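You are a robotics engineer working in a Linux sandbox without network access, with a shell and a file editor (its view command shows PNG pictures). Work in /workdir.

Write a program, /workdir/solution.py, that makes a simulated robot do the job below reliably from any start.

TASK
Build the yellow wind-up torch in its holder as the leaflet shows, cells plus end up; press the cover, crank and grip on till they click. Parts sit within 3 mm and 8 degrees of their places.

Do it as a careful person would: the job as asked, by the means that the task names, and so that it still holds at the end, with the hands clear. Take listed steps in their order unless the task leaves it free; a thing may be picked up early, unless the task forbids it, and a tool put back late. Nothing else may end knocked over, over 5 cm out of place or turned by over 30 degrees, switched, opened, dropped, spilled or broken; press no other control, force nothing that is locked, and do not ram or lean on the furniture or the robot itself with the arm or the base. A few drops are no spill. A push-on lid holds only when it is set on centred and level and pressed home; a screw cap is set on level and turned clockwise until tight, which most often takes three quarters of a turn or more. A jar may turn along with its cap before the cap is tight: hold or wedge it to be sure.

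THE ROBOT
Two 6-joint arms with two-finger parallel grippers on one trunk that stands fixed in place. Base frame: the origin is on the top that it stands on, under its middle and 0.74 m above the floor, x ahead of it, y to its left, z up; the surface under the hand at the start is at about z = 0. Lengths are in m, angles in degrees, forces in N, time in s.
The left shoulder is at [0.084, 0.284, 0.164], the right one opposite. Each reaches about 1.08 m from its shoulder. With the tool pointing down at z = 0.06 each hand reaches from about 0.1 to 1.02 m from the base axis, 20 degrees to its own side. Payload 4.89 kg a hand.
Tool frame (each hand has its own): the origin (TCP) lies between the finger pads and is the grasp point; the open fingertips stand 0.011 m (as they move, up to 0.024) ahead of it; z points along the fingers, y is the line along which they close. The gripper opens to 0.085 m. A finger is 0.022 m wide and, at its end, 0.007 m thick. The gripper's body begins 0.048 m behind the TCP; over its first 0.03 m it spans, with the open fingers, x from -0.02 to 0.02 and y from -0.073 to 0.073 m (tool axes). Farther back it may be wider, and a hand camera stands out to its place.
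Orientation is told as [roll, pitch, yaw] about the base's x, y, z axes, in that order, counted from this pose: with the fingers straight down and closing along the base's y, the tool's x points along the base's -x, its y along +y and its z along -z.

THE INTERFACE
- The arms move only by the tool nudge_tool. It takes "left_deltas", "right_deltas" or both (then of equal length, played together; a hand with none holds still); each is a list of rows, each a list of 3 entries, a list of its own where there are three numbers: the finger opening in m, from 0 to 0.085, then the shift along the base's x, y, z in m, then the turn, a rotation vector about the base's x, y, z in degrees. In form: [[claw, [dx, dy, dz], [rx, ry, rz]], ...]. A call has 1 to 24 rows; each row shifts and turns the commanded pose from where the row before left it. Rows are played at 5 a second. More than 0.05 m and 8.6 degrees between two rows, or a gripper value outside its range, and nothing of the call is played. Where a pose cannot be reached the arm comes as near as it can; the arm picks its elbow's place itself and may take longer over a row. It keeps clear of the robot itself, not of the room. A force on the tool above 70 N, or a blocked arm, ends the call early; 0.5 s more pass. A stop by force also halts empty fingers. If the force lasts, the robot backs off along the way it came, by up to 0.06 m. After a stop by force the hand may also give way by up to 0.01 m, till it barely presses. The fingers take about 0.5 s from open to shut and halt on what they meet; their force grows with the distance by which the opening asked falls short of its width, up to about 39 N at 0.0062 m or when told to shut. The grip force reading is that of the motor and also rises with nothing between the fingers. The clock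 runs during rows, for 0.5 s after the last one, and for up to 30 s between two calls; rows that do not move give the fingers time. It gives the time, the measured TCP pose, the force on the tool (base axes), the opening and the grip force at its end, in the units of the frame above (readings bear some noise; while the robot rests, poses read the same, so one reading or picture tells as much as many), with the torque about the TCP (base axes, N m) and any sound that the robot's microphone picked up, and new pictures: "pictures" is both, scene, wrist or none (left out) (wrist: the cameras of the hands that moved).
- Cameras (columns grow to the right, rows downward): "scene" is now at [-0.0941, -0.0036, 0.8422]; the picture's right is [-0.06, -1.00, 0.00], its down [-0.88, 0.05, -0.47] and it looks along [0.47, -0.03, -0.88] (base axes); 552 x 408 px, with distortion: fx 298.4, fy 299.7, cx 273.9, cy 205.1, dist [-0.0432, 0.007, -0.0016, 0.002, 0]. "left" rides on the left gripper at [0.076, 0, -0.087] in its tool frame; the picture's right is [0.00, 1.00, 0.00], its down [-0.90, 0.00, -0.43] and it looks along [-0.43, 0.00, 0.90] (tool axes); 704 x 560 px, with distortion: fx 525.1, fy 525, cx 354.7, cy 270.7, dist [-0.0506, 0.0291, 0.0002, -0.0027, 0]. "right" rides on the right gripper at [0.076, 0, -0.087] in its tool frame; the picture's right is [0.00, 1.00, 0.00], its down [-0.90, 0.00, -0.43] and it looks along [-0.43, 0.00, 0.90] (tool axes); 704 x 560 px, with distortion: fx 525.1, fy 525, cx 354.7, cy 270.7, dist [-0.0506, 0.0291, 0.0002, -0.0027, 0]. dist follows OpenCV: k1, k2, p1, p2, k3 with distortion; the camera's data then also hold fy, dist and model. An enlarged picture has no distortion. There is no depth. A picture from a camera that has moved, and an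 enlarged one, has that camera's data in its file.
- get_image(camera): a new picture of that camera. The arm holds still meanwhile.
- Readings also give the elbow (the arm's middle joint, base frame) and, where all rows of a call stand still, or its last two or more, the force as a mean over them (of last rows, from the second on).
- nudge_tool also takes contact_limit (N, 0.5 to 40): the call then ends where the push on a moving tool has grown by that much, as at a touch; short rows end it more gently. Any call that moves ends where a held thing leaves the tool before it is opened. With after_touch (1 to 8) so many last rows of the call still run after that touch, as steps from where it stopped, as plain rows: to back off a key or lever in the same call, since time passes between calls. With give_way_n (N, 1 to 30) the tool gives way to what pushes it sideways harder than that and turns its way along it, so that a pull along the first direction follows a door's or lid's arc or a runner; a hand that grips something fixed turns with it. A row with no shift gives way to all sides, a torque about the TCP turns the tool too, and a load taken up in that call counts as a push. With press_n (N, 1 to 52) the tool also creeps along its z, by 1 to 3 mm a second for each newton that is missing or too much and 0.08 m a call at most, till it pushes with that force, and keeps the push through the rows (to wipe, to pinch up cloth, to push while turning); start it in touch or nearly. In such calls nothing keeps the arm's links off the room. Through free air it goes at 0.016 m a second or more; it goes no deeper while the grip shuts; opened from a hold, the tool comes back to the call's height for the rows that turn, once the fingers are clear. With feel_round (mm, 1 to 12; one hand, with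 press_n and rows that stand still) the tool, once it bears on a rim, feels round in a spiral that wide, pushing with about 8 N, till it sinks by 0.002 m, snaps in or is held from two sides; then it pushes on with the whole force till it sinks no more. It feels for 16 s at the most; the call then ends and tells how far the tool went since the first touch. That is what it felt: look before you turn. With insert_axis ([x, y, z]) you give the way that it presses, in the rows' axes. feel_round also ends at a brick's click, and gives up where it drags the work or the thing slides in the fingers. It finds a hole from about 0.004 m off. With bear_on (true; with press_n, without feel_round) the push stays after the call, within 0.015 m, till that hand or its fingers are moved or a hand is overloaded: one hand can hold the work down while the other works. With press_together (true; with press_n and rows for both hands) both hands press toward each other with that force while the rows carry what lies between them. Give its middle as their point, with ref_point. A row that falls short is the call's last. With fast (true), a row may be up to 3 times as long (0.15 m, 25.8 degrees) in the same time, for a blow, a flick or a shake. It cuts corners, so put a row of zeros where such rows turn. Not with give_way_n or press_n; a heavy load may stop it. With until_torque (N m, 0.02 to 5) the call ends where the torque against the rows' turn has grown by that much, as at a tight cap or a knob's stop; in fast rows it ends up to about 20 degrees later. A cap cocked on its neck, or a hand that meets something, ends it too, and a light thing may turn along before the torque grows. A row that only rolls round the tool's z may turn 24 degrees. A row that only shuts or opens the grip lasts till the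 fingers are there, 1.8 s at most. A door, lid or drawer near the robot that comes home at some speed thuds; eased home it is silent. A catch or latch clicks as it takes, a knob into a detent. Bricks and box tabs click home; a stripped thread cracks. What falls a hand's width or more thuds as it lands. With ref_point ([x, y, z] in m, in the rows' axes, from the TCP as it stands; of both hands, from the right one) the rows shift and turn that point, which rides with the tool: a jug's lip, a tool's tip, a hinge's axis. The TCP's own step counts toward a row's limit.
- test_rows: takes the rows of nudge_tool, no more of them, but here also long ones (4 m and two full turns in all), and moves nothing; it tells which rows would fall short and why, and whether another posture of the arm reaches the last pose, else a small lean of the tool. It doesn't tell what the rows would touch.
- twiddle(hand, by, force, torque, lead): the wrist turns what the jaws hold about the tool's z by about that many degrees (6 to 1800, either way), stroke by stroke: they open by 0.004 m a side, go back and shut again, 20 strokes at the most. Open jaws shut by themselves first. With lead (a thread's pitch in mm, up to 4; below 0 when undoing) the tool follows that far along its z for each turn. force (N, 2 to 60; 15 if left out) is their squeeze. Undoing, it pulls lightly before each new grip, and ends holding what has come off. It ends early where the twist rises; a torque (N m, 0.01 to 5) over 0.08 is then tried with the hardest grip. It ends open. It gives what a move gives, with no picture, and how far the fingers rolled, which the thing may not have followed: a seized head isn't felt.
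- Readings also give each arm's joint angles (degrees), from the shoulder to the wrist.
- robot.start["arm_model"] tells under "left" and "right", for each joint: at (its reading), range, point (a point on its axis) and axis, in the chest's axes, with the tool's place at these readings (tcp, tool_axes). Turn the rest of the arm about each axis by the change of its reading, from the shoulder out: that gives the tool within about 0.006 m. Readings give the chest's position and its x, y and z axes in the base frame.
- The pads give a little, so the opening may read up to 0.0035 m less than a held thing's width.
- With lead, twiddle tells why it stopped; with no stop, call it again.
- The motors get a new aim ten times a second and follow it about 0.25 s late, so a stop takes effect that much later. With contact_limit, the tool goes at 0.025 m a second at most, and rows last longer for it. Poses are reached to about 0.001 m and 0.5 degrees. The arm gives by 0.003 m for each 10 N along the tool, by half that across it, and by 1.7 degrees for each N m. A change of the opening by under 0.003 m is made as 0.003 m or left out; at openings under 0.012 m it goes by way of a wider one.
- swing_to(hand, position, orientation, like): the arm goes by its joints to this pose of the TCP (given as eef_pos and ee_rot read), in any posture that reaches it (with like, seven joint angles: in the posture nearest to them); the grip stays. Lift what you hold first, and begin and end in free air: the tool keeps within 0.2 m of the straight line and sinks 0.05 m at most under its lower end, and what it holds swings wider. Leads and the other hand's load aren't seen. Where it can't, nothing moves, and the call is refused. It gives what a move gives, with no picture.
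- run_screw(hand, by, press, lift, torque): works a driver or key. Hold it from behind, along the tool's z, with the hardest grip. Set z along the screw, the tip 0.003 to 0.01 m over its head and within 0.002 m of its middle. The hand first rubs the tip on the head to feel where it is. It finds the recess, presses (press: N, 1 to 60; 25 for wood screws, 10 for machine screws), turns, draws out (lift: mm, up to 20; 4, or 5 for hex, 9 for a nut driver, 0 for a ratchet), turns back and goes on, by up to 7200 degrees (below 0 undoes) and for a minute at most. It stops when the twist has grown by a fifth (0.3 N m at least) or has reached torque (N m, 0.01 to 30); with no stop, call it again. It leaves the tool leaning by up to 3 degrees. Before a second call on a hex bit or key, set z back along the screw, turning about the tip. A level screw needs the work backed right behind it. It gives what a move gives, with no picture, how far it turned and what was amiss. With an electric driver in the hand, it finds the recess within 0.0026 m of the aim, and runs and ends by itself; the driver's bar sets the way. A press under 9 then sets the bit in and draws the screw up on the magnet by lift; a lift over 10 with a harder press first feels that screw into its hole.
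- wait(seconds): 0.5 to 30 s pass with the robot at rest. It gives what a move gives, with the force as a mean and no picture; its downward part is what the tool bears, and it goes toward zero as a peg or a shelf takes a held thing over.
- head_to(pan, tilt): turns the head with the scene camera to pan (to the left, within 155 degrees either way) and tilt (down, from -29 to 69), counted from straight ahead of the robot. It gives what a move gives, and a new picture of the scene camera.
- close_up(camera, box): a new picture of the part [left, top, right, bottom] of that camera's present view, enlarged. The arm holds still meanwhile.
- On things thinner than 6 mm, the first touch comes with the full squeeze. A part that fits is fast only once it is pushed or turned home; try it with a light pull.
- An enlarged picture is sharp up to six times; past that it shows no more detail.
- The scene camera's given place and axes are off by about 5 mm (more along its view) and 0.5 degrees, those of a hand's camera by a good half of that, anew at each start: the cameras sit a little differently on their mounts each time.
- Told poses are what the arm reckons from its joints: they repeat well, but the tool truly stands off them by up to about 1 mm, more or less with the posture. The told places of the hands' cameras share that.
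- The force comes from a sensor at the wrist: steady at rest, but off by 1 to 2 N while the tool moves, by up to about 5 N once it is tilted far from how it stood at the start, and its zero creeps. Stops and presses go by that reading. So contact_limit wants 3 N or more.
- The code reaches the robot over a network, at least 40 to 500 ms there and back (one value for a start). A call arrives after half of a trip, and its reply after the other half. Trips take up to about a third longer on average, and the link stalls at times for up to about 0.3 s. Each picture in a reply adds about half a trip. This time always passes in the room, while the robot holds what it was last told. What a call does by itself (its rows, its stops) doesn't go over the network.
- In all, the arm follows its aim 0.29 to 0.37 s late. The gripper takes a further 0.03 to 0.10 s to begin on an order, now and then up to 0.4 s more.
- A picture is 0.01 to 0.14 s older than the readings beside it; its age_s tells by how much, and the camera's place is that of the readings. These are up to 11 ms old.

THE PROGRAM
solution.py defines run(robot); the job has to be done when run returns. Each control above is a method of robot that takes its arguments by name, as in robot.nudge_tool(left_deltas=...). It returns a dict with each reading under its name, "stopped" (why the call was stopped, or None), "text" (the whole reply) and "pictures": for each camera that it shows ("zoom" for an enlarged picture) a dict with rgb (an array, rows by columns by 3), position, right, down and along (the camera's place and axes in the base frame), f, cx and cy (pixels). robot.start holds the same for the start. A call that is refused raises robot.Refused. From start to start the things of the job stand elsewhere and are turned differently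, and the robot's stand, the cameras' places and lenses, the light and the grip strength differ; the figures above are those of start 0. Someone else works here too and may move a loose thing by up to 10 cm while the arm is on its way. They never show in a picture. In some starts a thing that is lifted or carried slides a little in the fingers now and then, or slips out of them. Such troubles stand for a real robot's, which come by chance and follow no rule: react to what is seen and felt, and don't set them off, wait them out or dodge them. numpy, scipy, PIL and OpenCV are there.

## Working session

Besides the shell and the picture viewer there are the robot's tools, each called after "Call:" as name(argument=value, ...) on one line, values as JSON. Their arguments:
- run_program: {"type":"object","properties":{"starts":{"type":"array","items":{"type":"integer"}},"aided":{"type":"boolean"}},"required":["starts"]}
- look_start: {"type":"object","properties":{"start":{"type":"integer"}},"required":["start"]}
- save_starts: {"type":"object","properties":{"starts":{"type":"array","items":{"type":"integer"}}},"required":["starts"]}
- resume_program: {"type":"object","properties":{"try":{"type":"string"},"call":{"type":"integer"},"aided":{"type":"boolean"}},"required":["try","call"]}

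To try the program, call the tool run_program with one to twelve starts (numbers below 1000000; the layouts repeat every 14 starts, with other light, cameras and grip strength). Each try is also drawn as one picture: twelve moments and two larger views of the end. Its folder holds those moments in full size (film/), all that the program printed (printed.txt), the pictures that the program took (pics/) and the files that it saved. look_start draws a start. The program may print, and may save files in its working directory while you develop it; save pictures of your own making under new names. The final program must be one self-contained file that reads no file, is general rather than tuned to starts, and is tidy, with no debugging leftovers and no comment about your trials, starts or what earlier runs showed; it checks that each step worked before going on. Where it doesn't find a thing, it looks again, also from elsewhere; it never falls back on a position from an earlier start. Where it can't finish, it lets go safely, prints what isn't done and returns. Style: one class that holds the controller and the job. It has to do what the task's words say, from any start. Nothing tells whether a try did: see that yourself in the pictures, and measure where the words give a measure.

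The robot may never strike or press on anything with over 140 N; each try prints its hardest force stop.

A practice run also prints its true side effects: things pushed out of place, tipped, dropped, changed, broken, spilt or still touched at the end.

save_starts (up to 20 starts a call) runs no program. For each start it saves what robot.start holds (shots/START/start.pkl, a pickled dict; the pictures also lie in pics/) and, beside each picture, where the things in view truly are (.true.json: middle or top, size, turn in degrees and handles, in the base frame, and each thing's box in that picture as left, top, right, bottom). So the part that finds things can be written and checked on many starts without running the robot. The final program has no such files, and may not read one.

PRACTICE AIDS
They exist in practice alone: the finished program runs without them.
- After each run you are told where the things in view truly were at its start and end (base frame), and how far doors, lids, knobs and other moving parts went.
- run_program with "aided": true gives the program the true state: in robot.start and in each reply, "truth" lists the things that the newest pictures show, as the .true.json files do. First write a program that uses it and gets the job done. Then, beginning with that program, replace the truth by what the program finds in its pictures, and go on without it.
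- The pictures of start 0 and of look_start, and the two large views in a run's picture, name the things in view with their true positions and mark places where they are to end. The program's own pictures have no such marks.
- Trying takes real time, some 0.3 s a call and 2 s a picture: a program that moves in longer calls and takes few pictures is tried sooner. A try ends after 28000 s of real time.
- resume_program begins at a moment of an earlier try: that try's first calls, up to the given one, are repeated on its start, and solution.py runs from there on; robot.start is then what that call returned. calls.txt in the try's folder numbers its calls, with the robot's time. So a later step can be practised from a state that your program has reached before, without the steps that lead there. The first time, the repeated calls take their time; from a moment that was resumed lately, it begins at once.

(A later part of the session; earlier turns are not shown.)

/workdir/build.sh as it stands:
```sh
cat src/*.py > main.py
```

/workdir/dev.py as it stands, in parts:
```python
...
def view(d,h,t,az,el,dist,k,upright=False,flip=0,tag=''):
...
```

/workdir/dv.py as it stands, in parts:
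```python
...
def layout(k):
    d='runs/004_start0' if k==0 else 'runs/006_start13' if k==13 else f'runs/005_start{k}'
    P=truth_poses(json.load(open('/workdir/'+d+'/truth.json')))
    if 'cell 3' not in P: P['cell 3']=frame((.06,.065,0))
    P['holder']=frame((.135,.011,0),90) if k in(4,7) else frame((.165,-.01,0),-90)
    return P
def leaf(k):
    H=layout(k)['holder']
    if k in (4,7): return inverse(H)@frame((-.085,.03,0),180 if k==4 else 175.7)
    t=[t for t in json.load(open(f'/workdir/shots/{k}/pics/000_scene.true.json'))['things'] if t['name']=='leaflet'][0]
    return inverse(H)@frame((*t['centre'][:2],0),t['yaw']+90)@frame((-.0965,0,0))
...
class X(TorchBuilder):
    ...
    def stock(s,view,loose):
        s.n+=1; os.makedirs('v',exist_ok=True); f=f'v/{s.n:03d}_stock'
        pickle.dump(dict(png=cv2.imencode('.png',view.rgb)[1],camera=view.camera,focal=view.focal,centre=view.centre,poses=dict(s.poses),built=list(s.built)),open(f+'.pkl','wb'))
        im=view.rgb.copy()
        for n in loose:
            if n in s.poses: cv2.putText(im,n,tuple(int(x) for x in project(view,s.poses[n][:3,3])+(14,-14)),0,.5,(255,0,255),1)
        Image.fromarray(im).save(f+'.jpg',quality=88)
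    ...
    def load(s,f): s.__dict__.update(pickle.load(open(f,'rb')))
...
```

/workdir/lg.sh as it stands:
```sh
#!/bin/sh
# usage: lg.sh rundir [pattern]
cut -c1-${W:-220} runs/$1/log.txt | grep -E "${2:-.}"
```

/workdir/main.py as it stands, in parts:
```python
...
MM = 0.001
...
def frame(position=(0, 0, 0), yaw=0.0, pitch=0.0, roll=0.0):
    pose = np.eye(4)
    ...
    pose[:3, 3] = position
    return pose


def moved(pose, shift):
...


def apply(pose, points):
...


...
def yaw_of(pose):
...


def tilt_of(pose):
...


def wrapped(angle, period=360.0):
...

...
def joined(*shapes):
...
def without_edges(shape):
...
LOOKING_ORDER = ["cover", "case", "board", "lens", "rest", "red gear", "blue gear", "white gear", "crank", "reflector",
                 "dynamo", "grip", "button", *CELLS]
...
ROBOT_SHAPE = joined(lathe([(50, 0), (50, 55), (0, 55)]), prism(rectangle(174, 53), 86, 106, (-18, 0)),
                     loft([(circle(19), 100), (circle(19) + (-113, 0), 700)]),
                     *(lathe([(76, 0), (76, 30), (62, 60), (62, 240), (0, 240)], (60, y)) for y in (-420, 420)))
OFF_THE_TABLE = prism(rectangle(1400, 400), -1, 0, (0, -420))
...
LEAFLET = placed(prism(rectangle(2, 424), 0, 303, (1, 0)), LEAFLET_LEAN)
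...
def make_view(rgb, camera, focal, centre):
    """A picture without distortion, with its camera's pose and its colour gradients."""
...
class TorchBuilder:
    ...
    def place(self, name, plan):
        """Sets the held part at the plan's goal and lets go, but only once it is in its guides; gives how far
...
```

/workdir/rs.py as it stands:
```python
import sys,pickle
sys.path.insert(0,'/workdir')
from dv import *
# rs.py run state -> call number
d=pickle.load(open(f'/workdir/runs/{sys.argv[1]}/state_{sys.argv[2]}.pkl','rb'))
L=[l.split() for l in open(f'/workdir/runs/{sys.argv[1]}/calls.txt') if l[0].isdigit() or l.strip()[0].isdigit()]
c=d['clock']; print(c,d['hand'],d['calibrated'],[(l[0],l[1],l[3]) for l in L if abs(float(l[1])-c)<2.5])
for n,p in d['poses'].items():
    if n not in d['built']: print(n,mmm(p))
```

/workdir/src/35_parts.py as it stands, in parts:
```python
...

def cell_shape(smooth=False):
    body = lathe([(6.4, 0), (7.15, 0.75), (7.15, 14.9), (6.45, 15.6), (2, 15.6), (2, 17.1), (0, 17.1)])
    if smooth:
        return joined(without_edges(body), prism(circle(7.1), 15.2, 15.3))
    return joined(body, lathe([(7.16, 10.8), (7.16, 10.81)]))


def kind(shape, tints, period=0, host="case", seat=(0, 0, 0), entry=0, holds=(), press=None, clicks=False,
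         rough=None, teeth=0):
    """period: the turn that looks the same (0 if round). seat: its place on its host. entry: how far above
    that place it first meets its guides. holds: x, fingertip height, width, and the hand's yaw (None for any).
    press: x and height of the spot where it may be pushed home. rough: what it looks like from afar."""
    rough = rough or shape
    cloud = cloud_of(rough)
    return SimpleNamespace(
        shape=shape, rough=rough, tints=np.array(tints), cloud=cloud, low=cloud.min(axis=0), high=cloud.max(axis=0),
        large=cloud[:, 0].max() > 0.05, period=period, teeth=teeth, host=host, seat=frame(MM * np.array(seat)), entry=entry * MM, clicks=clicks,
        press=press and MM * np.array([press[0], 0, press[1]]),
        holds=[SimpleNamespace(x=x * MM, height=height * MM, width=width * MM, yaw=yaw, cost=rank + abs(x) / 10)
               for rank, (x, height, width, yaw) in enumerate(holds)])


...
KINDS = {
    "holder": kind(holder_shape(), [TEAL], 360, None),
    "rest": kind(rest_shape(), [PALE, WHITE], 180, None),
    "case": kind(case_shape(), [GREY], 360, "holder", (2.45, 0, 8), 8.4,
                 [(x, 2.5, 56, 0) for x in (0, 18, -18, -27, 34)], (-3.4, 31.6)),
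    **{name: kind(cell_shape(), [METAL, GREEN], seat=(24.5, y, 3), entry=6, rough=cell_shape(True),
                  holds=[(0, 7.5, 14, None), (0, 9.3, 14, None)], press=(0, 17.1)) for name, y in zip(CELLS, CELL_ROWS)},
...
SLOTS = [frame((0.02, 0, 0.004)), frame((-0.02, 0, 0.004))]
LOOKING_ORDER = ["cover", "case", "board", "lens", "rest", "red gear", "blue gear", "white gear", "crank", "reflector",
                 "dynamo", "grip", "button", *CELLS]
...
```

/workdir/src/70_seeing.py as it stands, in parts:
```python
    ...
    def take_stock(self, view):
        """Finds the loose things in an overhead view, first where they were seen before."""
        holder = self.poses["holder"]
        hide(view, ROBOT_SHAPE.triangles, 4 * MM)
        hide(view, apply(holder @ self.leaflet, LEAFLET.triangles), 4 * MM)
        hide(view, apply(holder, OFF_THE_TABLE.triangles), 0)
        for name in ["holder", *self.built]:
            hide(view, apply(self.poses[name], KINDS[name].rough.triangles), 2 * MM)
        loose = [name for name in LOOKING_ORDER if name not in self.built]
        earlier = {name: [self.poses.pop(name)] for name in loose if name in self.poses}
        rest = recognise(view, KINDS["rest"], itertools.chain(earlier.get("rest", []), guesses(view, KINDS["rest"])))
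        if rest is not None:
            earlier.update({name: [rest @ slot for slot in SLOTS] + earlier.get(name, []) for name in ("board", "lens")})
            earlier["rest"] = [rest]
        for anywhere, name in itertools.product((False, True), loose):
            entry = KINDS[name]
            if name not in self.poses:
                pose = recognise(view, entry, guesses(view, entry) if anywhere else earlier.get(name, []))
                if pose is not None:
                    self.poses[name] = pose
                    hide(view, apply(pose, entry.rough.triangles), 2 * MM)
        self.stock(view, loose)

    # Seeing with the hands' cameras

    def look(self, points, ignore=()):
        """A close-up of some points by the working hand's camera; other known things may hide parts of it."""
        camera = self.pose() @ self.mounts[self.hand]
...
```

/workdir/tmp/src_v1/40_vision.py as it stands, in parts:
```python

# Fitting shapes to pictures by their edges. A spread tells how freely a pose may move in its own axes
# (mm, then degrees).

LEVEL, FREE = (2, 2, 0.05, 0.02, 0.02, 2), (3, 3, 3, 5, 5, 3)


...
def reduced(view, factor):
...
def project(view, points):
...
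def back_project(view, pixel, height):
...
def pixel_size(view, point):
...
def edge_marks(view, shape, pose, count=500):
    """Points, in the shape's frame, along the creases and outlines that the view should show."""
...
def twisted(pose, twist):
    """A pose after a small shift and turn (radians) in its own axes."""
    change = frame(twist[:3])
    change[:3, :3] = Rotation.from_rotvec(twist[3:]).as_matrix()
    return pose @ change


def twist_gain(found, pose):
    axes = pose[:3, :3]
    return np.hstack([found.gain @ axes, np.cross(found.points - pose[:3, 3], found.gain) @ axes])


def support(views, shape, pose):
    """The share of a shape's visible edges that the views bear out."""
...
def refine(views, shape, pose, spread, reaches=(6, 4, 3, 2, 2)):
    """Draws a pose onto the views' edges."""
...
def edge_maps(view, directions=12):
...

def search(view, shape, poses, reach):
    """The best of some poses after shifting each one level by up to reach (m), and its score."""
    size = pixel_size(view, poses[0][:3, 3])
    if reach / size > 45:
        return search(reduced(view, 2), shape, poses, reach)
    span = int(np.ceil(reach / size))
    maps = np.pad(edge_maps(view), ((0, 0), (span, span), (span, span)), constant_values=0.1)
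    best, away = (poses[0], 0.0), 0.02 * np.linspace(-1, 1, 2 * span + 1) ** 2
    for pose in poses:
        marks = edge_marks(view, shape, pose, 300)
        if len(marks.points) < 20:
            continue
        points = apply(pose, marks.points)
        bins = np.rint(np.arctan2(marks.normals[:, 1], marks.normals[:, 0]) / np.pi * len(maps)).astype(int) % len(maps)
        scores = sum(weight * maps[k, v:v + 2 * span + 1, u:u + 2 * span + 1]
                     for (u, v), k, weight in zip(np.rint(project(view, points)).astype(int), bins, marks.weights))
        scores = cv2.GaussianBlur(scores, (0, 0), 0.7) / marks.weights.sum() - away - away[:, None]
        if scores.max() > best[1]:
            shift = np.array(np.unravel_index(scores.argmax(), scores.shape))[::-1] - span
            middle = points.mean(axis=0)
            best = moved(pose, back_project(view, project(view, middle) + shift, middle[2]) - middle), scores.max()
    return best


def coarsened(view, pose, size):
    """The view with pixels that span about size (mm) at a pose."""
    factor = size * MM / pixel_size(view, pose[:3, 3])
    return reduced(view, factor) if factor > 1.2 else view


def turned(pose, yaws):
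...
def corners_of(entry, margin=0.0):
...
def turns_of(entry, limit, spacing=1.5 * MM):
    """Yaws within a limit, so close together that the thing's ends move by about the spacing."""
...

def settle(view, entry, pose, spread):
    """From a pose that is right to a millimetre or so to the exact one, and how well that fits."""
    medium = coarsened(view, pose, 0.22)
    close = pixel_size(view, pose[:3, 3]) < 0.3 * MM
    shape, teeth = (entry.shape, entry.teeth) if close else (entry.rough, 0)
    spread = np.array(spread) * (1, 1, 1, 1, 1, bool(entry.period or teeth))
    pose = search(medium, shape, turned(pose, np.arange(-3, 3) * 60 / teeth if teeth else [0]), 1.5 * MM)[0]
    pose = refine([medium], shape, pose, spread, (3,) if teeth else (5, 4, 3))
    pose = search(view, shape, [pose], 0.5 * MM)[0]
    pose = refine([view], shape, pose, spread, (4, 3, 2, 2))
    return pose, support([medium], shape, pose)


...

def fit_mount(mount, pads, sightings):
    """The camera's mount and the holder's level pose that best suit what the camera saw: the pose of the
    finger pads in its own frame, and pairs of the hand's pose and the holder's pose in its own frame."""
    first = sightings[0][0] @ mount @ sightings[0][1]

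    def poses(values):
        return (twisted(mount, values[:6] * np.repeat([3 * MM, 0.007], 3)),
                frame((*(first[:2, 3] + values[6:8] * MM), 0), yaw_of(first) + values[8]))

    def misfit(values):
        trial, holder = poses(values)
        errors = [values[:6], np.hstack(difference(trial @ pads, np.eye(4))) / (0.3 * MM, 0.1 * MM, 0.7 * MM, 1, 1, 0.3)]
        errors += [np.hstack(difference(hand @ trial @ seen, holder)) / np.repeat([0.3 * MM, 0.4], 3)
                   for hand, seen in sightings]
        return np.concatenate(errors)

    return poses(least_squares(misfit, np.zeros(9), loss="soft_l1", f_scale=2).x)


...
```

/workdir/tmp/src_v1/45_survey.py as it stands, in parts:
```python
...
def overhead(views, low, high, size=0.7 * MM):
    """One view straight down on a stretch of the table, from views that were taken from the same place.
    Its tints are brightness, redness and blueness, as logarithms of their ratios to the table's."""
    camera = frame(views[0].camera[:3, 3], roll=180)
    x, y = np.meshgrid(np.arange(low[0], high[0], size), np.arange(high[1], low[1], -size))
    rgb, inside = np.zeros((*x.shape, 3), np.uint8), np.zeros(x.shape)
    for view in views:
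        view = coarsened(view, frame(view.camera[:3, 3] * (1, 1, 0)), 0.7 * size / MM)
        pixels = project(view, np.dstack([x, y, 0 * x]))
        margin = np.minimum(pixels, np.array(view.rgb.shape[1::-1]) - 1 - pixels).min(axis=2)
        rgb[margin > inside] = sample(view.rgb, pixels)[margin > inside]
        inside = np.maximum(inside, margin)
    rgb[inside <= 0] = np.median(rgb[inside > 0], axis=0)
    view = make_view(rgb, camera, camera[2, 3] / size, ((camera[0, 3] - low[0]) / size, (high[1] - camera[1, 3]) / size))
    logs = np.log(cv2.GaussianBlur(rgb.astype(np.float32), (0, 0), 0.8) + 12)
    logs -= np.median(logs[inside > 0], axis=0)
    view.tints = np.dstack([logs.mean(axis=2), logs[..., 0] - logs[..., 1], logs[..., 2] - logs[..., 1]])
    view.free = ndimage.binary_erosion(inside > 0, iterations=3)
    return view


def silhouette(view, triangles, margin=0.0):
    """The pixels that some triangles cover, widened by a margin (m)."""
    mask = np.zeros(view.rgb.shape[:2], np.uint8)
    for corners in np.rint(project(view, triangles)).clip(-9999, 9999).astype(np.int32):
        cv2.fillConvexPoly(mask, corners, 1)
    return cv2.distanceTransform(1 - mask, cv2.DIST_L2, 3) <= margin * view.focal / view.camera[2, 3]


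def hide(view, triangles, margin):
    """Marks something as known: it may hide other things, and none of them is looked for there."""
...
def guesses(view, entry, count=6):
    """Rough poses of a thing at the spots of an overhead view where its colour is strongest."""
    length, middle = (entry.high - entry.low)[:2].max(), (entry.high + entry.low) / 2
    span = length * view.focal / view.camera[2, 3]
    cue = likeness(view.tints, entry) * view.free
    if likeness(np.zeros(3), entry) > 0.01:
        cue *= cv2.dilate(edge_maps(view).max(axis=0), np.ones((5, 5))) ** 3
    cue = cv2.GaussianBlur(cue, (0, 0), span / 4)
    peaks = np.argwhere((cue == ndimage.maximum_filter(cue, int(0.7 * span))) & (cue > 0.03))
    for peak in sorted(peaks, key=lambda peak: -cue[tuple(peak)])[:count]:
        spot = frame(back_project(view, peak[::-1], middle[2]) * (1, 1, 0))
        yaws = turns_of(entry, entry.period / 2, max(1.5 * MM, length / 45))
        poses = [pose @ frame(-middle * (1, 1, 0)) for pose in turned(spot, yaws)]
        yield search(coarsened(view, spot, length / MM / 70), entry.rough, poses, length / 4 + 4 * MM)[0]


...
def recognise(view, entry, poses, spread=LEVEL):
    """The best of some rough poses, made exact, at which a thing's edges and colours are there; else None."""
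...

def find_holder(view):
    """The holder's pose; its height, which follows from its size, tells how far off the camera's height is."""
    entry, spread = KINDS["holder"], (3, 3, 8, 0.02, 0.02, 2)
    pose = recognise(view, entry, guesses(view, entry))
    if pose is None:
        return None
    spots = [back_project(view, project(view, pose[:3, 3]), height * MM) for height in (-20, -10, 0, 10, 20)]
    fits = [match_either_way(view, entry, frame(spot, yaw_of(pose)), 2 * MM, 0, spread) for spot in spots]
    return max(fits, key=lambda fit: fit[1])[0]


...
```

```bash
cd /workdir
W=170 ./lg.sh 020_start38 "sight_host|host alone|== crank|inspect|low|offset" | sed -n '/== crank/,$p' | head -40; for r in 31 33 36 35; do W=170 ./lg.sh 020_start$r "sight_host|host alone|== crank|== grip|inspect" | sed -n '/== crank/,/== grip/p'; done
```

```text
700 == crank ('left', False) cost 6.17 seating True [30.0 0.0 32.1 y-50.0 t0.0] [168.8 -9.1 47.0 y-89.9 t0.0]
721   host alone [-0.8 2.3 -0.0 y-0.0 t0.0] 0.46
733   low [0.5 0.1 5.2 y-0.2 t0.5] [-0.5 -0.6  1.9]
733   offset [-0.0 -1.2 5.0 y0.5 t3.7] [-0.5 -0.6  1.9]
736   host alone [-0.4 0.2 0.0 y0.0 t0.0] 0.59
742   low [-0.1 -0.3 6.9 y0.3 t0.3] [-0.9  0.5  0.7]
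742   offset [-0.1 -0.3 6.9 y0.3 t0.3] [-0.9  0.5  0.7]
745   host alone [-0.2 0.4 -0.0 y-0.0 t0.0] 0.49
755   low [0.7 -0.5 6.6 y0.2 t0.7] [-0.7  0.1  0.9]
755   offset [0.3 0.5 7.7 y-1.3 t3.0] [-0.7  0.1  0.9]
759   host alone [-0.1 -0.0 -0.0 y-0.0 t0.0] 0.52
769   low [-0.6 1.2 7.7 y-0.2 t0.5] [-0.6  0.6  0.5]
769   offset [-0.7 1.9 7.8 y-1.5 t0.8] [-0.6  0.6  0.5]
787   low [0.1 -0.1 0.0 y0.2 t0.7] [-0.1  0.3  0.7]
787   offset [0.1 -0.1 0.0 y0.2 t0.7] [-0.1  0.3  0.7]
791 == crank ('left', False) cost 2.17 seating True [0.0 0.0 26.6 y180.0 t0.0] [172.7 -8.0 47.0 y-89.6 t0.0]
823   host alone [0.0 0.0 -0.0 y0.0 t0.0] 0.0
835   low [0.2 0.2 7.9 y-0.0 t1.2] [-0.7  0.2  1.2]
835   offset [0.2 0.2 7.9 y-0.0 t1.2] [-0.7  0.2  1.2]
838   host alone [0.0 0.0 0.0 y0.0 t0.0] 0.0
850   low [0.4 -0.0 8.0 y0.0 t0.4] [-1.4 -0.5  0.9]
850   offset [0.4 -0.0 8.0 y0.0 t0.4] [-1.4 -0.5  0.9]
853   host alone [-0.0 0.0 0.0 y-0.0 t0.0] 0.0
865   low [-0.9 -0.2 8.0 y0.0 t0.7] [-0.4  0.2  1.6]
865   offset [-0.9 -0.2 8.0 y0.0 t0.7] [-0.4  0.2  1.6]
868   host alone [-0.0 0.0 0.0 y-0.0 t0.0] 0.0
880   low [1.6 0.8 8.3 y0.0 t1.0] [-0.9 -0.4  0.9]
880   offset [1.6 0.8 8.3 y0.0 t1.0] [-0.9 -0.4  0.9]
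902   low [0.1 0.3 0.3 y0.2 t1.1] [-0.3  0.1  1. ]
902   offset [0.1 0.3 0.3 y0.2 t1.1] [-0.3  0.1  1. ]
906 == crank ('right', False) cost 2.81 seating True [0.0 0.0 26.6 y180.0 t0.0] [172.7 -7.8 47.0 y-89.8 t0.0]
950   host alone [-0.0 -0.0 -0.0 y-0.0 t0.0] 0.0
960   low [-0.3 0.1 7.8 y-0.2 t0.8] [-0.2  0.8  2.4]
960   offset [-0.3 0.1 7.8 y-0.2 t0.8] [-0.2  0.8  2.4]
963   host alone [0.0 0.0 0.0 y0.0 t0.0] 0.0
970   low [-0.3 0.1 7.8 y-0.2 t0.6] [-0.2 -0.2  1.1]
970   offset [-0.3 0.1 7.8 y-0.2 t0.6] [-0.2 -0.2  1.1]
973   host alone [-0.0 0.0 -0.0 y0.0 t0.0] 0.0
986   low [-1.0 0.2 7.8 y-0.3 t1.1] [0.3 0.4 1.4]
986   offset [-1.0 0.2 7.8 y-0.3 t1.1] [0.3 0.4 1.4]
634 == crank ('left', False) cost 3.0 seating True [0.0 0.0 26.6 y0.0 t0.0] [168.4 -8.9 47.0 y-90.0 t0.0]
679   host alone [0.3 0.3 0.0 y-0.0 t0.0] 0.64
708   inspect [1.0 0.5 -0.0 y-0.7 t0.0]
708 == grip ('left', False) cost 0.4 seating True [0.0 0.0 28.2 y-80.0 t0.0] [169.4 -39.9 54.0 y-89.8 t0.0]
784 == crank ('right', True) cost 2.69 seating True [0.0 0.0 26.6 y0.0 t0.0] [168.5 -9.8 47.0 y-90.2 t0.0]
836   inspect [1.0 -0.4 0.0 y0.6 t0.0]
836 == grip ('left', False) cost 3.53 seating True [0.0 0.0 28.2 y-100.0 t0.0] [168.4 -39.8 54.0 y-90.2 t0.0]
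776 == crank ('left', False) cost 8.72 seating True [30.6 1.6 34.4 y-110.0 t20.0] [168.9 -9.1 47.0 y-89.6 t0.0]
806   host alone [0.3 0.5 -0.0 y0.0 t0.0] 0.7
844   inspect [0.8 0.3 -0.0 y-0.5 t0.0]
844 == grip ('left', False) cost 0.4 seating True [0.0 0.0 28.2 y-80.0 t0.0] [169.7 -39.8 54.0 y-89.6 t0.0]
```

```bash
cd /workdir && for r in 38 31 33 36; do ls runs/020_start$r/v | grep -E "jpg" | grep -E "redgear|crank" | tail -40 | grep -E "sight_host|inspect" | tr '\n' ' '; echo; done; for r in 38 31 33 36; do grep -E "truly, at the end" -h runs/020_start$r/printed.txt | head -1 | cut -c1-100;  W=170 ./lg.sh 020_start$r "sight_host red|inspect red|inspect crank|inspect cover" | head -5; done
```

```text
(no output)
```

```bash
cd /workdir && for r in 38 31 33 36; do ls runs/020_start$r/v | grep -E "jpg" | grep -E "redgear|crank|cover" | tail -40 | head -22| tr '\n' ' '; echo; done; W=170 ./lg.sh 020_start38 "red gear|crank score" | head -20
```

```text
122_place_redgear.jpg 123_place_redgear.jpg 124_place_crank.jpg 125_place_crank.jpg 126_place_redgear.jpg 127_place_redgear.jpg 128_place_crank.jpg 129_place_crank.jpg 130_place_crank.jpg 131_fit_crank.jpg 132_take_crank.jpg 133_place_crank.jpg 134_place_redgear.jpg 135_place_redgear.jpg 136_place_crank.jpg 137_place_crank.jpg 138_place_redgear.jpg 139_place_redgear.jpg 140_place_crank.jpg 141_place_crank.jpg 142_place_redgear.jpg 143_place_redgear.jpg 
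054_fit_redgear.jpg 055_take_redgear.jpg 056_place_redgear.jpg 058_place_redgear.jpg 059_secure_redgear.jpg 086_fit_cover.jpg 087_take_cover.jpg 088_place_cover.jpg 089_place_cover.jpg 090_secure_cover.jpg 091_fit_crank.jpg 092_take_crank.jpg 093_place_crank.jpg 094_place_redgear.jpg 095_place_redgear.jpg 096_place_crank.jpg 097_secure_crank.jpg 101_place_crank.jpg 102_place_crank.jpg 
054_fit_redgear.jpg 055_take_redgear.jpg 056_place_redgear.jpg 058_place_redgear.jpg 059_secure_redgear.jpg 090_fit_cover.jpg 091_take_cover.jpg 092_place_cover.jpg 093_place_cover.jpg 094_secure_cover.jpg 095_fit_crank.jpg 096_take_crank.jpg 097_place_crank.jpg 098_place_redgear.jpg 099_place_crank.jpg 100_secure_crank.jpg 104_place_crank.jpg 105_place_crank.jpg 
049_fit_redgear.jpg 050_take_redgear.jpg 051_place_redgear.jpg 053_place_redgear.jpg 054_secure_redgear.jpg 090_fit_cover.jpg 091_take_cover.jpg 092_place_cover.jpg 093_place_cover.jpg 094_secure_cover.jpg 095_fit_crank.jpg 096_take_crank.jpg 097_place_crank.jpg 098_place_redgear.jpg 099_place_redgear.jpg 100_place_crank.jpg 101_secure_crank.jpg 105_place_crank.jpg 106_place_crank.jpg 
412 == red gear ('left', False) cost 2.59 seating True [0.0 0.0 28.9 y-80.0 t0.0] [168.9 -8.9 30.0 y-90.0 t0.0]
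432   54 fit red gear score 0.70 [-14.6 159.6 -0.0 y-0.1 t0.0]
442   55 take red gear score 0.61 [-14.3 159.5 -0.0 y0.1 t0.0]
451   56 place red gear score 0.52 [168.5 -8.9 51.1 y30.1 t0.1]
462   58 place red gear score 0.53 [168.7 -9.2 30.0 y30.3 t0.3]
467   59 secure red gear score 0.56 [168.7 -9.1 30.0 y-89.8 t0.0]
706   91 fit crank score 0.79 [-15.6 -263.8 0.0 y-17.2 t0.0]
714   92 take crank score 0.70 [-15.5 -263.9 0.0 y-17.6 t0.0]
721   93 place crank score 0.62 [168.1 -9.2 67.4 y-90.1 t0.2]
721   94 place red gear score 0.51 [169.5 -9.4 30.0 y-89.7 t0.0]
721   95 place red gear score 0.46 [171.8 -8.5 30.0 y-89.7 t0.0]
733   96 place crank score 0.47 [170.9 -8.5 52.6 y-89.2 t3.7]
736   97 place crank score 0.64 [172.7 -7.8 69.9 y-90.5 t4.4]
736   98 place red gear score 0.51 [172.0 -9.0 30.0 y-89.7 t0.0]
736   99 place red gear score 0.59 [172.2 -8.6 30.0 y-89.7 t0.0]
742   100 place crank score 0.65 [172.6 -8.1 55.5 y-89.8 t2.1]
745   101 place crank score 0.65 [173.0 -8.6 68.6 y-90.1 t1.7]
745   102 place red gear score 0.49 [172.4 -8.1 30.0 y-89.6 t0.0]
745   103 place red gear score 0.49 [172.8 -7.9 30.0 y-89.6 t0.0]
755   104 place crank score 0.65 [173.6 -8.1 55.3 y-90.9 t2.9]
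```

```bash
cd /workdir && python mv.py 020_start38:94,95,95r,103 020_start31:94,95,95r 020_start33:98
```

```text
(no output)
```

View /workdir/tmp/m.png

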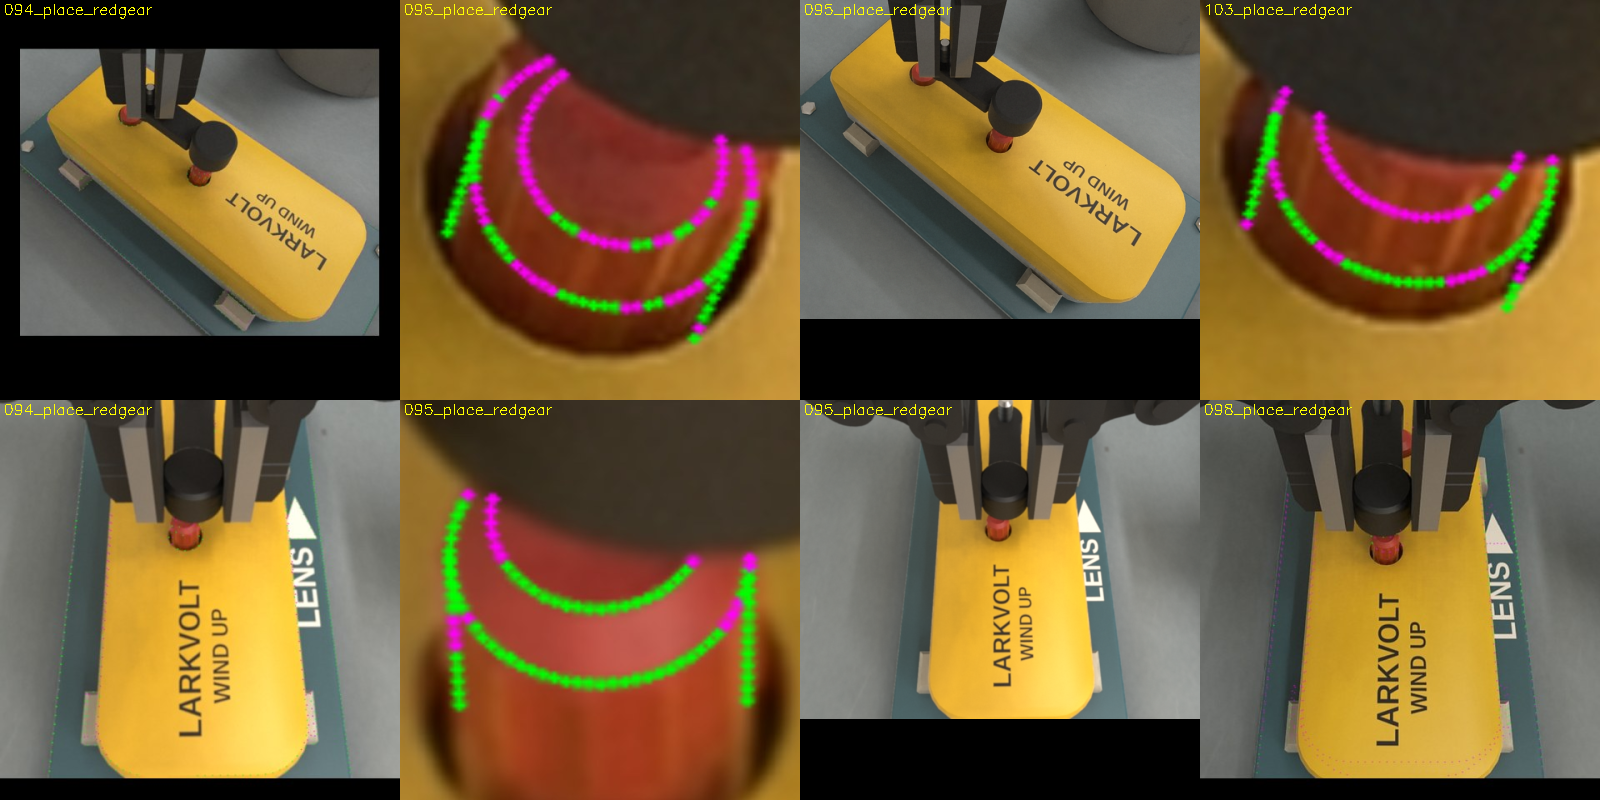

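```bash
cd /workdir && W=150 ./lg.sh 020_start21 "cell" | tail -14;  W=150 ./lg.sh 020_start35 "cell|inspect|SECURE" | tail -8; ls runs/02*/v/*cell*.pkl runs/01[78]*/v/*cell*.pkl | grep -E "fit|take|secure" | wc -l
```

```text
770 == cell 3 ('right', True) cost 15.58 seating True [3.9 -4.6 35.7 y130.0 t30.0] [134.8 37.7 11.0 y89.8 t0.0]
811   43 fit cell 3 score 0.29 [-28.8 -93.7 -0.0 y0.0 t0.0]
830 == cell 3 ('right', True) cost 15.58 seating True [3.9 -4.6 35.7 y130.0 t30.0] [134.8 37.7 11.0 y89.8 t0.0]
871   45 fit cell 3 score 0.29 [-28.9 -93.8 -0.0 y0.0 t0.0]
890 == cell 3 ('right', True) cost 15.59 seating True [3.9 -4.6 35.7 y130.0 t30.0] [134.8 37.7 11.0 y89.8 t0.0]
931   47 fit cell 3 score 0.30 [-28.9 -93.8 -0.0 y0.0 t0.0]
950 == cell 3 ('right', True) cost 15.58 seating True [3.9 -4.6 35.7 y130.0 t30.0] [134.8 37.7 11.0 y89.8 t0.0]
989   49 fit cell 3 score 0.29 [-28.8 -93.9 0.0 y0.0 t0.0]
1009 == cell 3 ('right', True) cost 15.58 seating True [3.9 -4.6 35.7 y130.0 t30.0] [134.8 37.7 11.0 y89.8 t0.0]
1048   51 fit cell 3 score 0.28 [-28.8 -93.8 -0.0 y-0.0 t0.0]
1067 == cell 3 ('right', True) cost 15.58 seating True [3.9 -4.6 35.7 y130.0 t30.0] [134.8 37.7 11.0 y89.8 t0.0]
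1107   53 fit cell 3 score 0.30 [-28.2 -93.7 -0.0 y-0.0 t0.0]
1126 == cell 3 ('right', True) cost 15.59 seating True [3.9 -4.6 35.7 y130.0 t30.0] [134.8 37.7 11.0 y89.8 t0.0]
1166   55 fit cell 3 score 0.30 [-28.4 -93.7 -0.0 y0.0 t0.0]
213   19 fit cell 2 score 0.70 [211.9 -108.3 0.0 y-0.0 t0.0]
220   20 take cell 2 score 0.70 [211.8 -109.0 0.0 y0.0 t0.0]
226   21 place cell 2 score 0.57 [152.8 37.4 51.9 y19.8 t0.9]
238   23 place cell 2 score 0.51 [152.9 36.9 12.0 y19.7 t1.0]
242   24 secure cell 2 score 0.29 [153.2 38.0 11.0 y90.0 t0.0]
242   inspect [2.2 -0.9 -0.0 y0.0 t0.0]
242 NOT SECURE cell 2
257   25 stock MISSING ['cell 2'] cover [33.6 147.4 0.0 y70.4 t0.0] board [254.8 54.5 4.0 y54.7 t0.0] lens [278.0 87.4 4.0 y54.9 t0.0] rest [265.8 70.
154
```

```bash
cd /workdir && python mv.py 020_start21:43,43r 020_start35:24,24r,23,19,20,21
```

```text
(no output)
```

View /workdir/tmp/m.png

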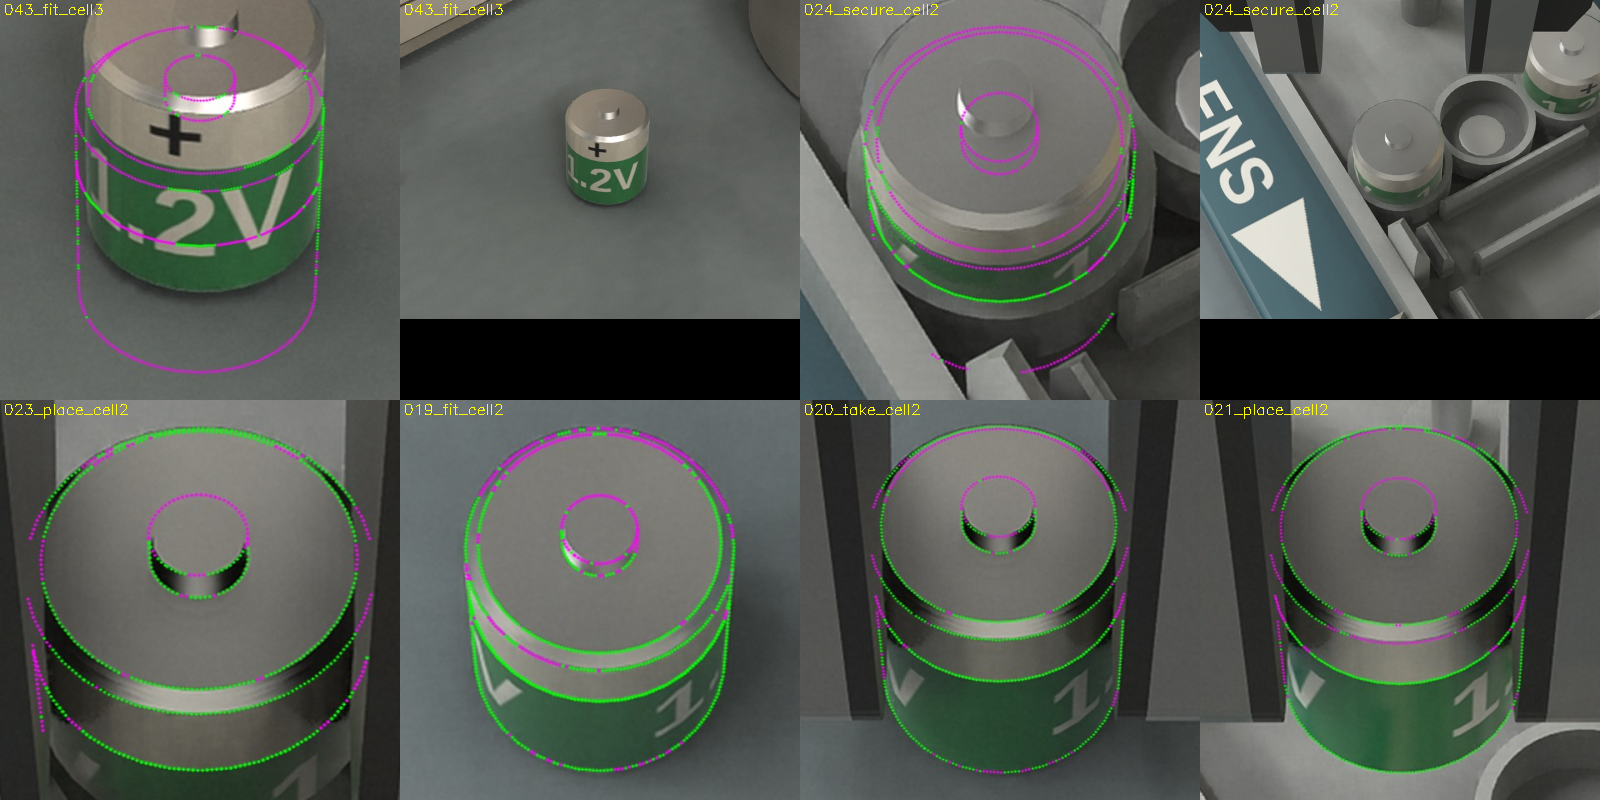

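```bash
cd /workdir && rm -rf tmp/src_v2 && cp -r src tmp/src_v2 && python - <<'F'
import re
def sub(f,a,b,n=1):
    s=open(f).read(); assert s.count(a)>=1,(f,a); 
    if n==1: assert s.count(a)==1,(f,a,s.count(a))
    open(f,'w').write(s.replace(a,b))
V='src/40_vision.py'
sub(V,'''# Fitting shapes to pictures by their edges. A spread tells how freely a pose may move in its own axes
# (mm, then degrees).''','''# Fitting shapes to pictures by their edges. A spread tells how freely a pose may shift along and turn about
# the base's axes (mm, then degrees).''')
sub(V,'''    """A pose after a small shift and turn (radians) in its own axes."""
    change = frame(twist[:3])
    change[:3, :3] = Rotation.from_rotvec(twist[3:]).as_matrix()
    return pose @ change


def twist_gain(found, pose):
    axes = pose[:3, :3]
    return np.hstack([found.gain @ axes, np.cross(found.points - pose[:3, 3], found.gain) @ axes])
''','''    """A pose after a shift and a turn (radians) about its origin."""
    result = moved(pose, twist[:3])
    result[:3, :3] = Rotation.from_rotvec(twist[3:]).as_matrix() @ pose[:3, :3]
    return result


def twist_gain(found, pose):
    return np.hstack([found.gain, np.cross(found.points - pose[:3, 3], found.gain)])
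''')
s=open(V).read()
a=s.index('def search('); b=s.index('def coarsened')
s=s[:a]+'''def candidates(view, shape, poses, reach, peaks=1):
    """Shifts some poses level by up to reach (m) to where they suit the view; gives (pose, score), the best first."""
    size = pixel_size(view, poses[0][:3, 3])
    if reach / size > 45:
        return candidates(reduced(view, 2), shape, poses, reach, peaks)
    span = int(np.ceil(reach / size))
    maps = np.pad(edge_maps(view), ((0, 0), (span, span), (span, span)), constant_values=0.1)
    fits, away = [(poses[0], 0.0)], 0.02 * np.linspace(-1, 1, 2 * span + 1) ** 2
    for pose in poses:
        marks = edge_marks(view, shape, pose, 300)
        if len(marks.points) < 20:
            continue
        points = apply(pose, marks.points)
        bins = np.rint(np.arctan2(marks.normals[:, 1], marks.normals[:, 0]) / np.pi * len(maps)).astype(int) % len(maps)
        scores = sum(weight * maps[k, v:v + 2 * span + 1, u:u + 2 * span + 1]
                     for (u, v), k, weight in zip(np.rint(project(view, points)).astype(int), bins, marks.weights))
        scores = cv2.GaussianBlur(scores, (0, 0), 0.7) / marks.weights.sum() - away - away[:, None]
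        middle = points.mean(axis=0)
        for peak in summits(scores, 5)[:peaks]:
            spot = back_project(view, project(view, middle) + peak[::-1] - span, middle[2])
            fits.append((moved(pose, spot - middle), scores[tuple(peak)]))
    return sorted(fits, key=lambda fit: -fit[1])


def summits(values, width):
    """The indices at which an array is highest within a width, the highest first."""
    peaks = np.argwhere(values == ndimage.maximum_filter(values, width))
    return peaks[np.argsort(-values[tuple(peaks.T)])]


def search(view, shape, poses, reach):
    return candidates(view, shape, poses, reach)[0]


def distinct(entry, fits, count, gap):
    """The first few poses of some fits that differ by more than a gap."""
    points, poses = corners_of(entry) * (1 if entry.period else UP), []
    for pose, _ in fits:
        if len(poses) < count and all(np.abs(apply(pose, points) - apply(other, points)).max() > gap for other in poses):
            poses.append(pose)
    return poses


'''+s[b:]
a=s.index('def settle('); b=s.index('def fit_mount')
s=s[:a]+'''def is_close(view, pose):
    return pixel_size(view, pose[:3, 3]) < 0.3 * MM


def settle(view, entry, pose, spread):
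    """From a pose that is right to a millimetre or so to the exact one, and how well that fits."""
    medium = coarsened(view, pose, 0.22)
    shape, teeth = (entry.shape, entry.teeth) if is_close(view, pose) else (entry.afar, 0)
    spread = np.array(spread) * (1, 1, 1, 1, 1, bool(entry.period or teeth or tilt_of(pose) > UPRIGHT))
    pose = search(medium, shape, turned(pose, np.arange(-3, 3) * 60 / teeth if teeth else [0]), 1.5 * MM)[0]
    pose = refine([medium], shape, pose, spread, (3,) if teeth else (5, 4, 3))
    pose = search(view, shape, [pose], 0.5 * MM)[0]
    pose = refine([view], shape, pose, spread, (4, 3, 2, 2))
    return pose, support([medium], shape, pose)


def match(view, entry, pose, reach, turn, spread=LEVEL):
    """Finds a thing within reach (m) and turn (degrees) of a pose; gives its pose and how well that fits."""
    poses = [twisted(pose, np.append(np.zeros(5), np.radians(yaw))) for yaw in turns_of(entry, turn)]
    close = is_close(view, pose)
    fits = candidates(coarsened(view, pose, 0.5), entry.rough if close else entry.afar, poses, reach, 3)
    fits = [fit for fit in fits if fit[1] >= 0.8 * fits[0][1]]
    return max((settle(view, entry, pose, spread) for pose in distinct(entry, fits, 3 if close else 1, 1.5 * MM)),
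               key=lambda fit: fit[1])


'''+s[b:]
s=s.replace('LEVEL, FREE = (2, 2, 0.05, 0.02, 0.02, 2), (3, 3, 3, 5, 5, 3)','LEVEL, FREE = (2, 2, 0.05, 0.02, 0.02, 2), (3, 3, 3, 5, 5, 3)\nUPRIGHT = 15')
open(V,'w').write(s)
S='src/45_survey.py'
sub(S,'''    peaks = np.argwhere((cue == ndimage.maximum_filter(cue, int(0.7 * span))) & (cue > 0.03))
    for peak in sorted(peaks, key=lambda peak: -cue[tuple(peak)])[:count]:
''','''    for peak in [peak for peak in summits(cue, int(0.7 * span))[:count] if cue[tuple(peak)] > 0.03]:
''')
sub(S,'entry.rough, poses, length / 4','entry.afar, poses, length / 4')
P='src/35_parts.py'
sub(P,'''         rough=None, teeth=0):''','''         rough=None, afar=None, teeth=0):''')
sub(P,'''rough: what it looks like from afar."""''','''rough: its shape without teeth.
    afar: the edges that show from afar."""''')
sub(P,'shape=shape, rough=rough, tints','shape=shape, rough=rough, afar=afar or rough, tints')
sub(P,'entry=6, rough=cell_shape(True),','entry=6, afar=cell_shape(True),')
sub(P,'def cell_shape(smooth=False):','def cell_shape(afar=False):')
sub(P,'''    if smooth:
        return joined(without_edges(body)''','''    if afar:
        return joined(without_edges(body)''')
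sub(P,'["cover", "case", "board", "lens", "rest", "red gear"','["cover", "case", "rest", "board", "lens", "red gear"')
E='src/70_seeing.py'
s=open(E).read()
a=s.index('        rest = recognise(view'); b=s.index('        self.stock(view')
s=s[:a]+'''        for anywhere, name in itertools.product((False, True), loose):
            entry, rest = KINDS[name], self.poses.get("rest")
            seeds = guesses(view, entry) if anywhere else earlier.get(name, [])
            if rest is not None and name in ("board", "lens"):
                seeds = itertools.chain([rest @ slot for slot in SLOTS], seeds)
            elif rest is not None and name != "rest":
                view.free &= ~silhouette(view, apply(rest, KINDS["rest"].rough.triangles), 2 * MM) if anywhere else True
            pose = None if name in self.poses else recognise(view, entry, seeds)
            if pose is not None:
                self.poses[name] = pose
                if name != "rest":
                    hide(view, apply(pose, entry.rough.triangles), 2 * MM)
'''+s[b:]
open(E,'w').write(s)
F
cat tmp/s2.py; cat sv.py | head -40; ls runs/0{17,18,20}*/v/*stock.pkl | wc -l
```

```text
import sys; sys.path.insert(0,'/workdir')
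import fitdev
from sv import *
R={}
for k in [int(a) for a in sys.argv[1:]] or range(14):
    t=time.time(); Z=zooms(k); L=layout(k); v=overhead(Z,(-.12,-.48),(.46,.48))
    fitdev.DEBUG=[None]
    E=KINDS['holder']; H=recognise(v,E,guesses(v,E),(3,3,8,.02,.02,2))
    W=[('hold',*np.round(fitdev.DEBUG[1][1:],2))]
    lf=find_leaflet(view_of(pic(sorted(glob.glob(rundir(k)+'/pics/*scene.png'))[-1])),H@frame((0,0,-H[2,3])))
    d=np.array([0,0,H[2,3]]); v.camera=moved(v.camera,-d); H=moved(H,-d)
    c,sc=match(v,KINDS['cover'],L['cover'],.025,3,LEVEL); d=c[:3,3]-L['cover'][:3,3]
    hide(v,apply(lf,LEAFLET.triangles),.004); hide(v,apply(H,OFF_THE_TABLE.triangles),0)
    v.camera=moved(v.camera,-d); H=moved(H,-d); v.hidden=[]
    hide(v,ROBOT_SHAPE.triangles,.004); hide(v,apply(H,E.rough.triangles),.002); P={}; o=[]
    for n in LOOKING_ORDER:
        E=KINDS[n]; fitdev.DEBUG=[None]
        first=[P['rest']@s for s in SLOTS] if n in('board','lens') and 'rest' in P else []
        p=recognise(v,E,itertools.chain(first,guesses(v,E)))
        w=[x for x in fitdev.DEBUG[1:] if len(x)==3]
        if w: W.append((n[:4],*np.round(max(w,key=lambda x:max(x[1:]))[1:],2)))
        for q,s,c,f in [x for x in fitdev.DEBUG[1:] if len(x)==4]:
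            good=min(np.linalg.norm(L[m][:2,3]-q[:2,3]) for m in L if m[:4]==n[:4])<.009
            R.setdefault((n[:4],good),[]).append((round(f,2),round(s,2),round(float(c),2),k))
        if p is None: o.append(n+' MISSING'); continue
        P[n]=p
        if n!='rest': hide(v,apply(p,E.rough.triangles),.002)
        if n=='lens': hide(v,apply(P['rest'],KINDS['rest'].rough.triangles),.002)
        T=min([L[m] for m in L if m[:4]==n[:4]],key=lambda T:np.linalg.norm(T[:2,3]-p[:2,3])); e=np.linalg.norm(T[:2,3]-p[:2,3])*1000; dy=wrapped(yaw_of(p)-yaw_of(T),E.period) if E.period else 0
        if e>8 or abs(dy)>4: o.append(f'{n} {e:.0f}mm {dy:.0f}deg')
    print(k,mmm(H),'%.0fs'%(time.time()-t),o,' '.join('%s %.2f/%.2f'%w for w in W),flush=True)
pickle.dump(R,open(f'tmp/R{sys.argv[1]}.pkl','wb'))
from dv import *
def rundir(k): return '/workdir/runs/004_start0' if k==0 else '/workdir/runs/006_start13' if k==13 else f'/workdir/runs/005_start{k}'
def pic(f):
    d=json.load(open(f[:-4]+'.json')); d['rgb']=np.array(Image.open(f).convert('RGB')); return d
def zooms(k):
    out=[]
    for f in sorted(glob.glob(rundir(k)+'/pics/*zoom.png')):
        d=pic(f); out.append(make_view(d['rgb'],camera_of(d),d['f'],(d['cx'],d['cy'])))
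    return out
def mosaic(views,z=.008,res=.001):
    x,y=np.meshgrid(np.arange(.40,-.08,-res),np.arange(.38,-.38,-res),indexing='ij'); P=np.stack([x,y,0*x+z],-1)
    im=np.zeros((*x.shape,3),np.uint8); best=np.zeros(x.shape)
    for v in views:
        px=project(v,P); m=np.minimum(px,np.array(v.rgb.shape[1::-1])-px).min(-1); w=m>best
        im[w]=sample(v.rgb,px)[w]; best=np.maximum(best,m)
    return im
def top(k):
    return overhead(zooms(k),(-.07,-.43),(.40,.43))
def corrected(k):
    v=top(k); L=layout(k); H=L['holder']
    p,s=match(v,'holder',H,.025,3,(5,5,10,.01,.01,2)); 
    if k in(4,7): H=frame((.1354,.01,0),90)
    return v,p,s,L
65ls: cannot access 'runs/018*/v/*stock.pkl': No such file or directory
```

```bash
cd /workdir && python - <<'F'
def sub(f,a,b):
    s=open(f).read(); assert s.count(a)==1,(f,a,s.count(a)); open(f,'w').write(s.replace(a,b))
E='src/70_seeing.py'
s=open(E).read()
a=s.index('        for anywhere, name in itertools'); b=s.index('        self.stock(view')
s=s[:a]+'''        self.poses.update(find_loose(view, loose, earlier))
'''+s[b:]
s=s.replace('{name: [self.poses.pop(name)] for name in loose if name in self.poses}','{name: self.poses.pop(name) for name in loose if name in self.poses}')
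open(E,'w').write(s)
S='src/45_survey.py'
sub(S,'''def find_holder(view):''','''def find_loose(view, names, earlier):
    """The poses of some things that stand upright in an overhead view, or in the slots of the rest."""
    poses = {}

    def look_for(name, seeds):
        pose = recognise(view, KINDS[name], seeds) if name in names and name not in poses else None
        if pose is not None:
            poses[name] = pose
            for other in ("board", "lens") if name == "rest" else ():
                look_for(other, [pose @ slot for slot in SLOTS])
            hide(view, apply(pose, KINDS[name].rough.triangles), 2 * MM)

    for name, pose in earlier.items():
        look_for(name, [pose])
    for name in names:
        look_for(name, guesses(view, KINDS[name]))
    return poses


def find_holder(view):''')
sub(S,'''    """One view straight down on a stretch of the table, from views that were taken from the same place.
    Its tints are brightness, redness and blueness, as logarithms of their ratios to the table's."""''','''    """One view straight down on a stretch of the table, from views that were taken from the same place."""''')
sub(S,'''    logs = np.log(cv2.GaussianBlur(rgb.astype(np.float32), (0, 0), 0.8) + 12)
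    logs -= np.median(logs[inside > 0], axis=0)
    view.tints = np.dstack([logs.mean(axis=2), logs[..., 0] - logs[..., 1], logs[..., 2] - logs[..., 1]])
    view.free = ndimage.binary_erosion(inside > 0, iterations=3)
    return view
''','''    view.free = ndimage.binary_erosion(inside > 0, iterations=3)
    view.tints = tints_of(view)
    return view


def tints_of(view):
    """Brightness, redness and blueness, as logarithms of their ratios to those of the view's free table."""
    logs = np.log(cv2.GaussianBlur(view.rgb.astype(np.float32), (0, 0), 0.8) + 12)
    logs -= np.median(logs[view.free], axis=0)
    return np.dstack([logs.mean(axis=2), logs[..., 0] - logs[..., 1], logs[..., 2] - logs[..., 1]])
''')
F
cat > tmp/s3.py <<'F'
import sys; sys.path.insert(0,'/workdir')
from dv import *
def PV(f):
    d=pickle.load(open(f,'rb')); v=make_view(cv2.imdecode(d['png'],1),d['camera'],d['focal'],d['centre']); v.hidden=list(d.get('hidden',[])); return v,d
if __name__=='__main__':
  runs=sorted(glob.glob('runs/0[12]*_start*/v/*_stock.pkl')); seen=set(); part=int(sys.argv[1])
  for f in runs:
    r=f.split('/')[1]
    if r in seen: continue
    seen.add(r)
    if len(seen)%2!=part: continue
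    k=int(r.split('start')[1])%14; v,d=PV(f)
    if d['built']: continue
    t=time.time(); v.free=np.ones(v.rgb.shape[:2],bool); v.tints=tints_of(v); H=d['poses']['holder']; L=layout(k)
    hide(v,ROBOT_SHAPE.triangles,.004); hide(v,apply(H@leaf(k),LEAFLET.triangles),.004); hide(v,apply(H,OFF_THE_TABLE.triangles),0); hide(v,apply(H,KINDS['holder'].rough.triangles),.002)
    P=find_loose(v,LOOKING_ORDER,{}); o=[n+' MISSING' for n in LOOKING_ORDER if n not in P]
    for n,p in P.items():
        E=KINDS[n]; T=min([L[m] for m in L if m[:4]==n[:4]],key=lambda T:np.linalg.norm(T[:2,3]-p[:2,3])); e=np.linalg.norm(T[:2,3]-p[:2,3])*1000; dy=wrapped(yaw_of(p)-yaw_of(T),E.period) if E.period else 0
        if e>6 or abs(dy)>4: o.append(f'{n} {e:.0f}mm {dy:.0f}deg')
    print(r,k,'%.0fs'%(time.time()-t),o,flush=True)
F
sh build.sh; export OMP_NUM_THREADS=1; (python tmp/s3.py 0 > tmp/o0.txt 2>&1 &  python tmp/s3.py 1 > tmp/o1.txt 2>&1; wait); cat tmp/o0.txt tmp/o1.txt
```

```text
016_start9 9 20s ['case 6mm -0deg']
017_start15 1 13s []
017_start18 4 14s []
017_start27 13 19s []
020_start18 4 23s ['case 6mm 0deg']
020_start31 3 24s []
020_start34 6 23s []
020_start36 8 14s []
020_start39 11 23s []
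016_start4 4 12s []
017_start14 0 22s []
017_start16 2 22s []
017_start21 7 20s ['rest 420mm -88deg', 'cell 2 167mm 0deg']
020_start14 0 20s []
020_start21 7 19s ['rest 420mm -88deg', 'cell 2 167mm 0deg']
020_start33 5 23s []
020_start35 7 22s []
020_start38 10 22s []
020_start40 12 13s []
```

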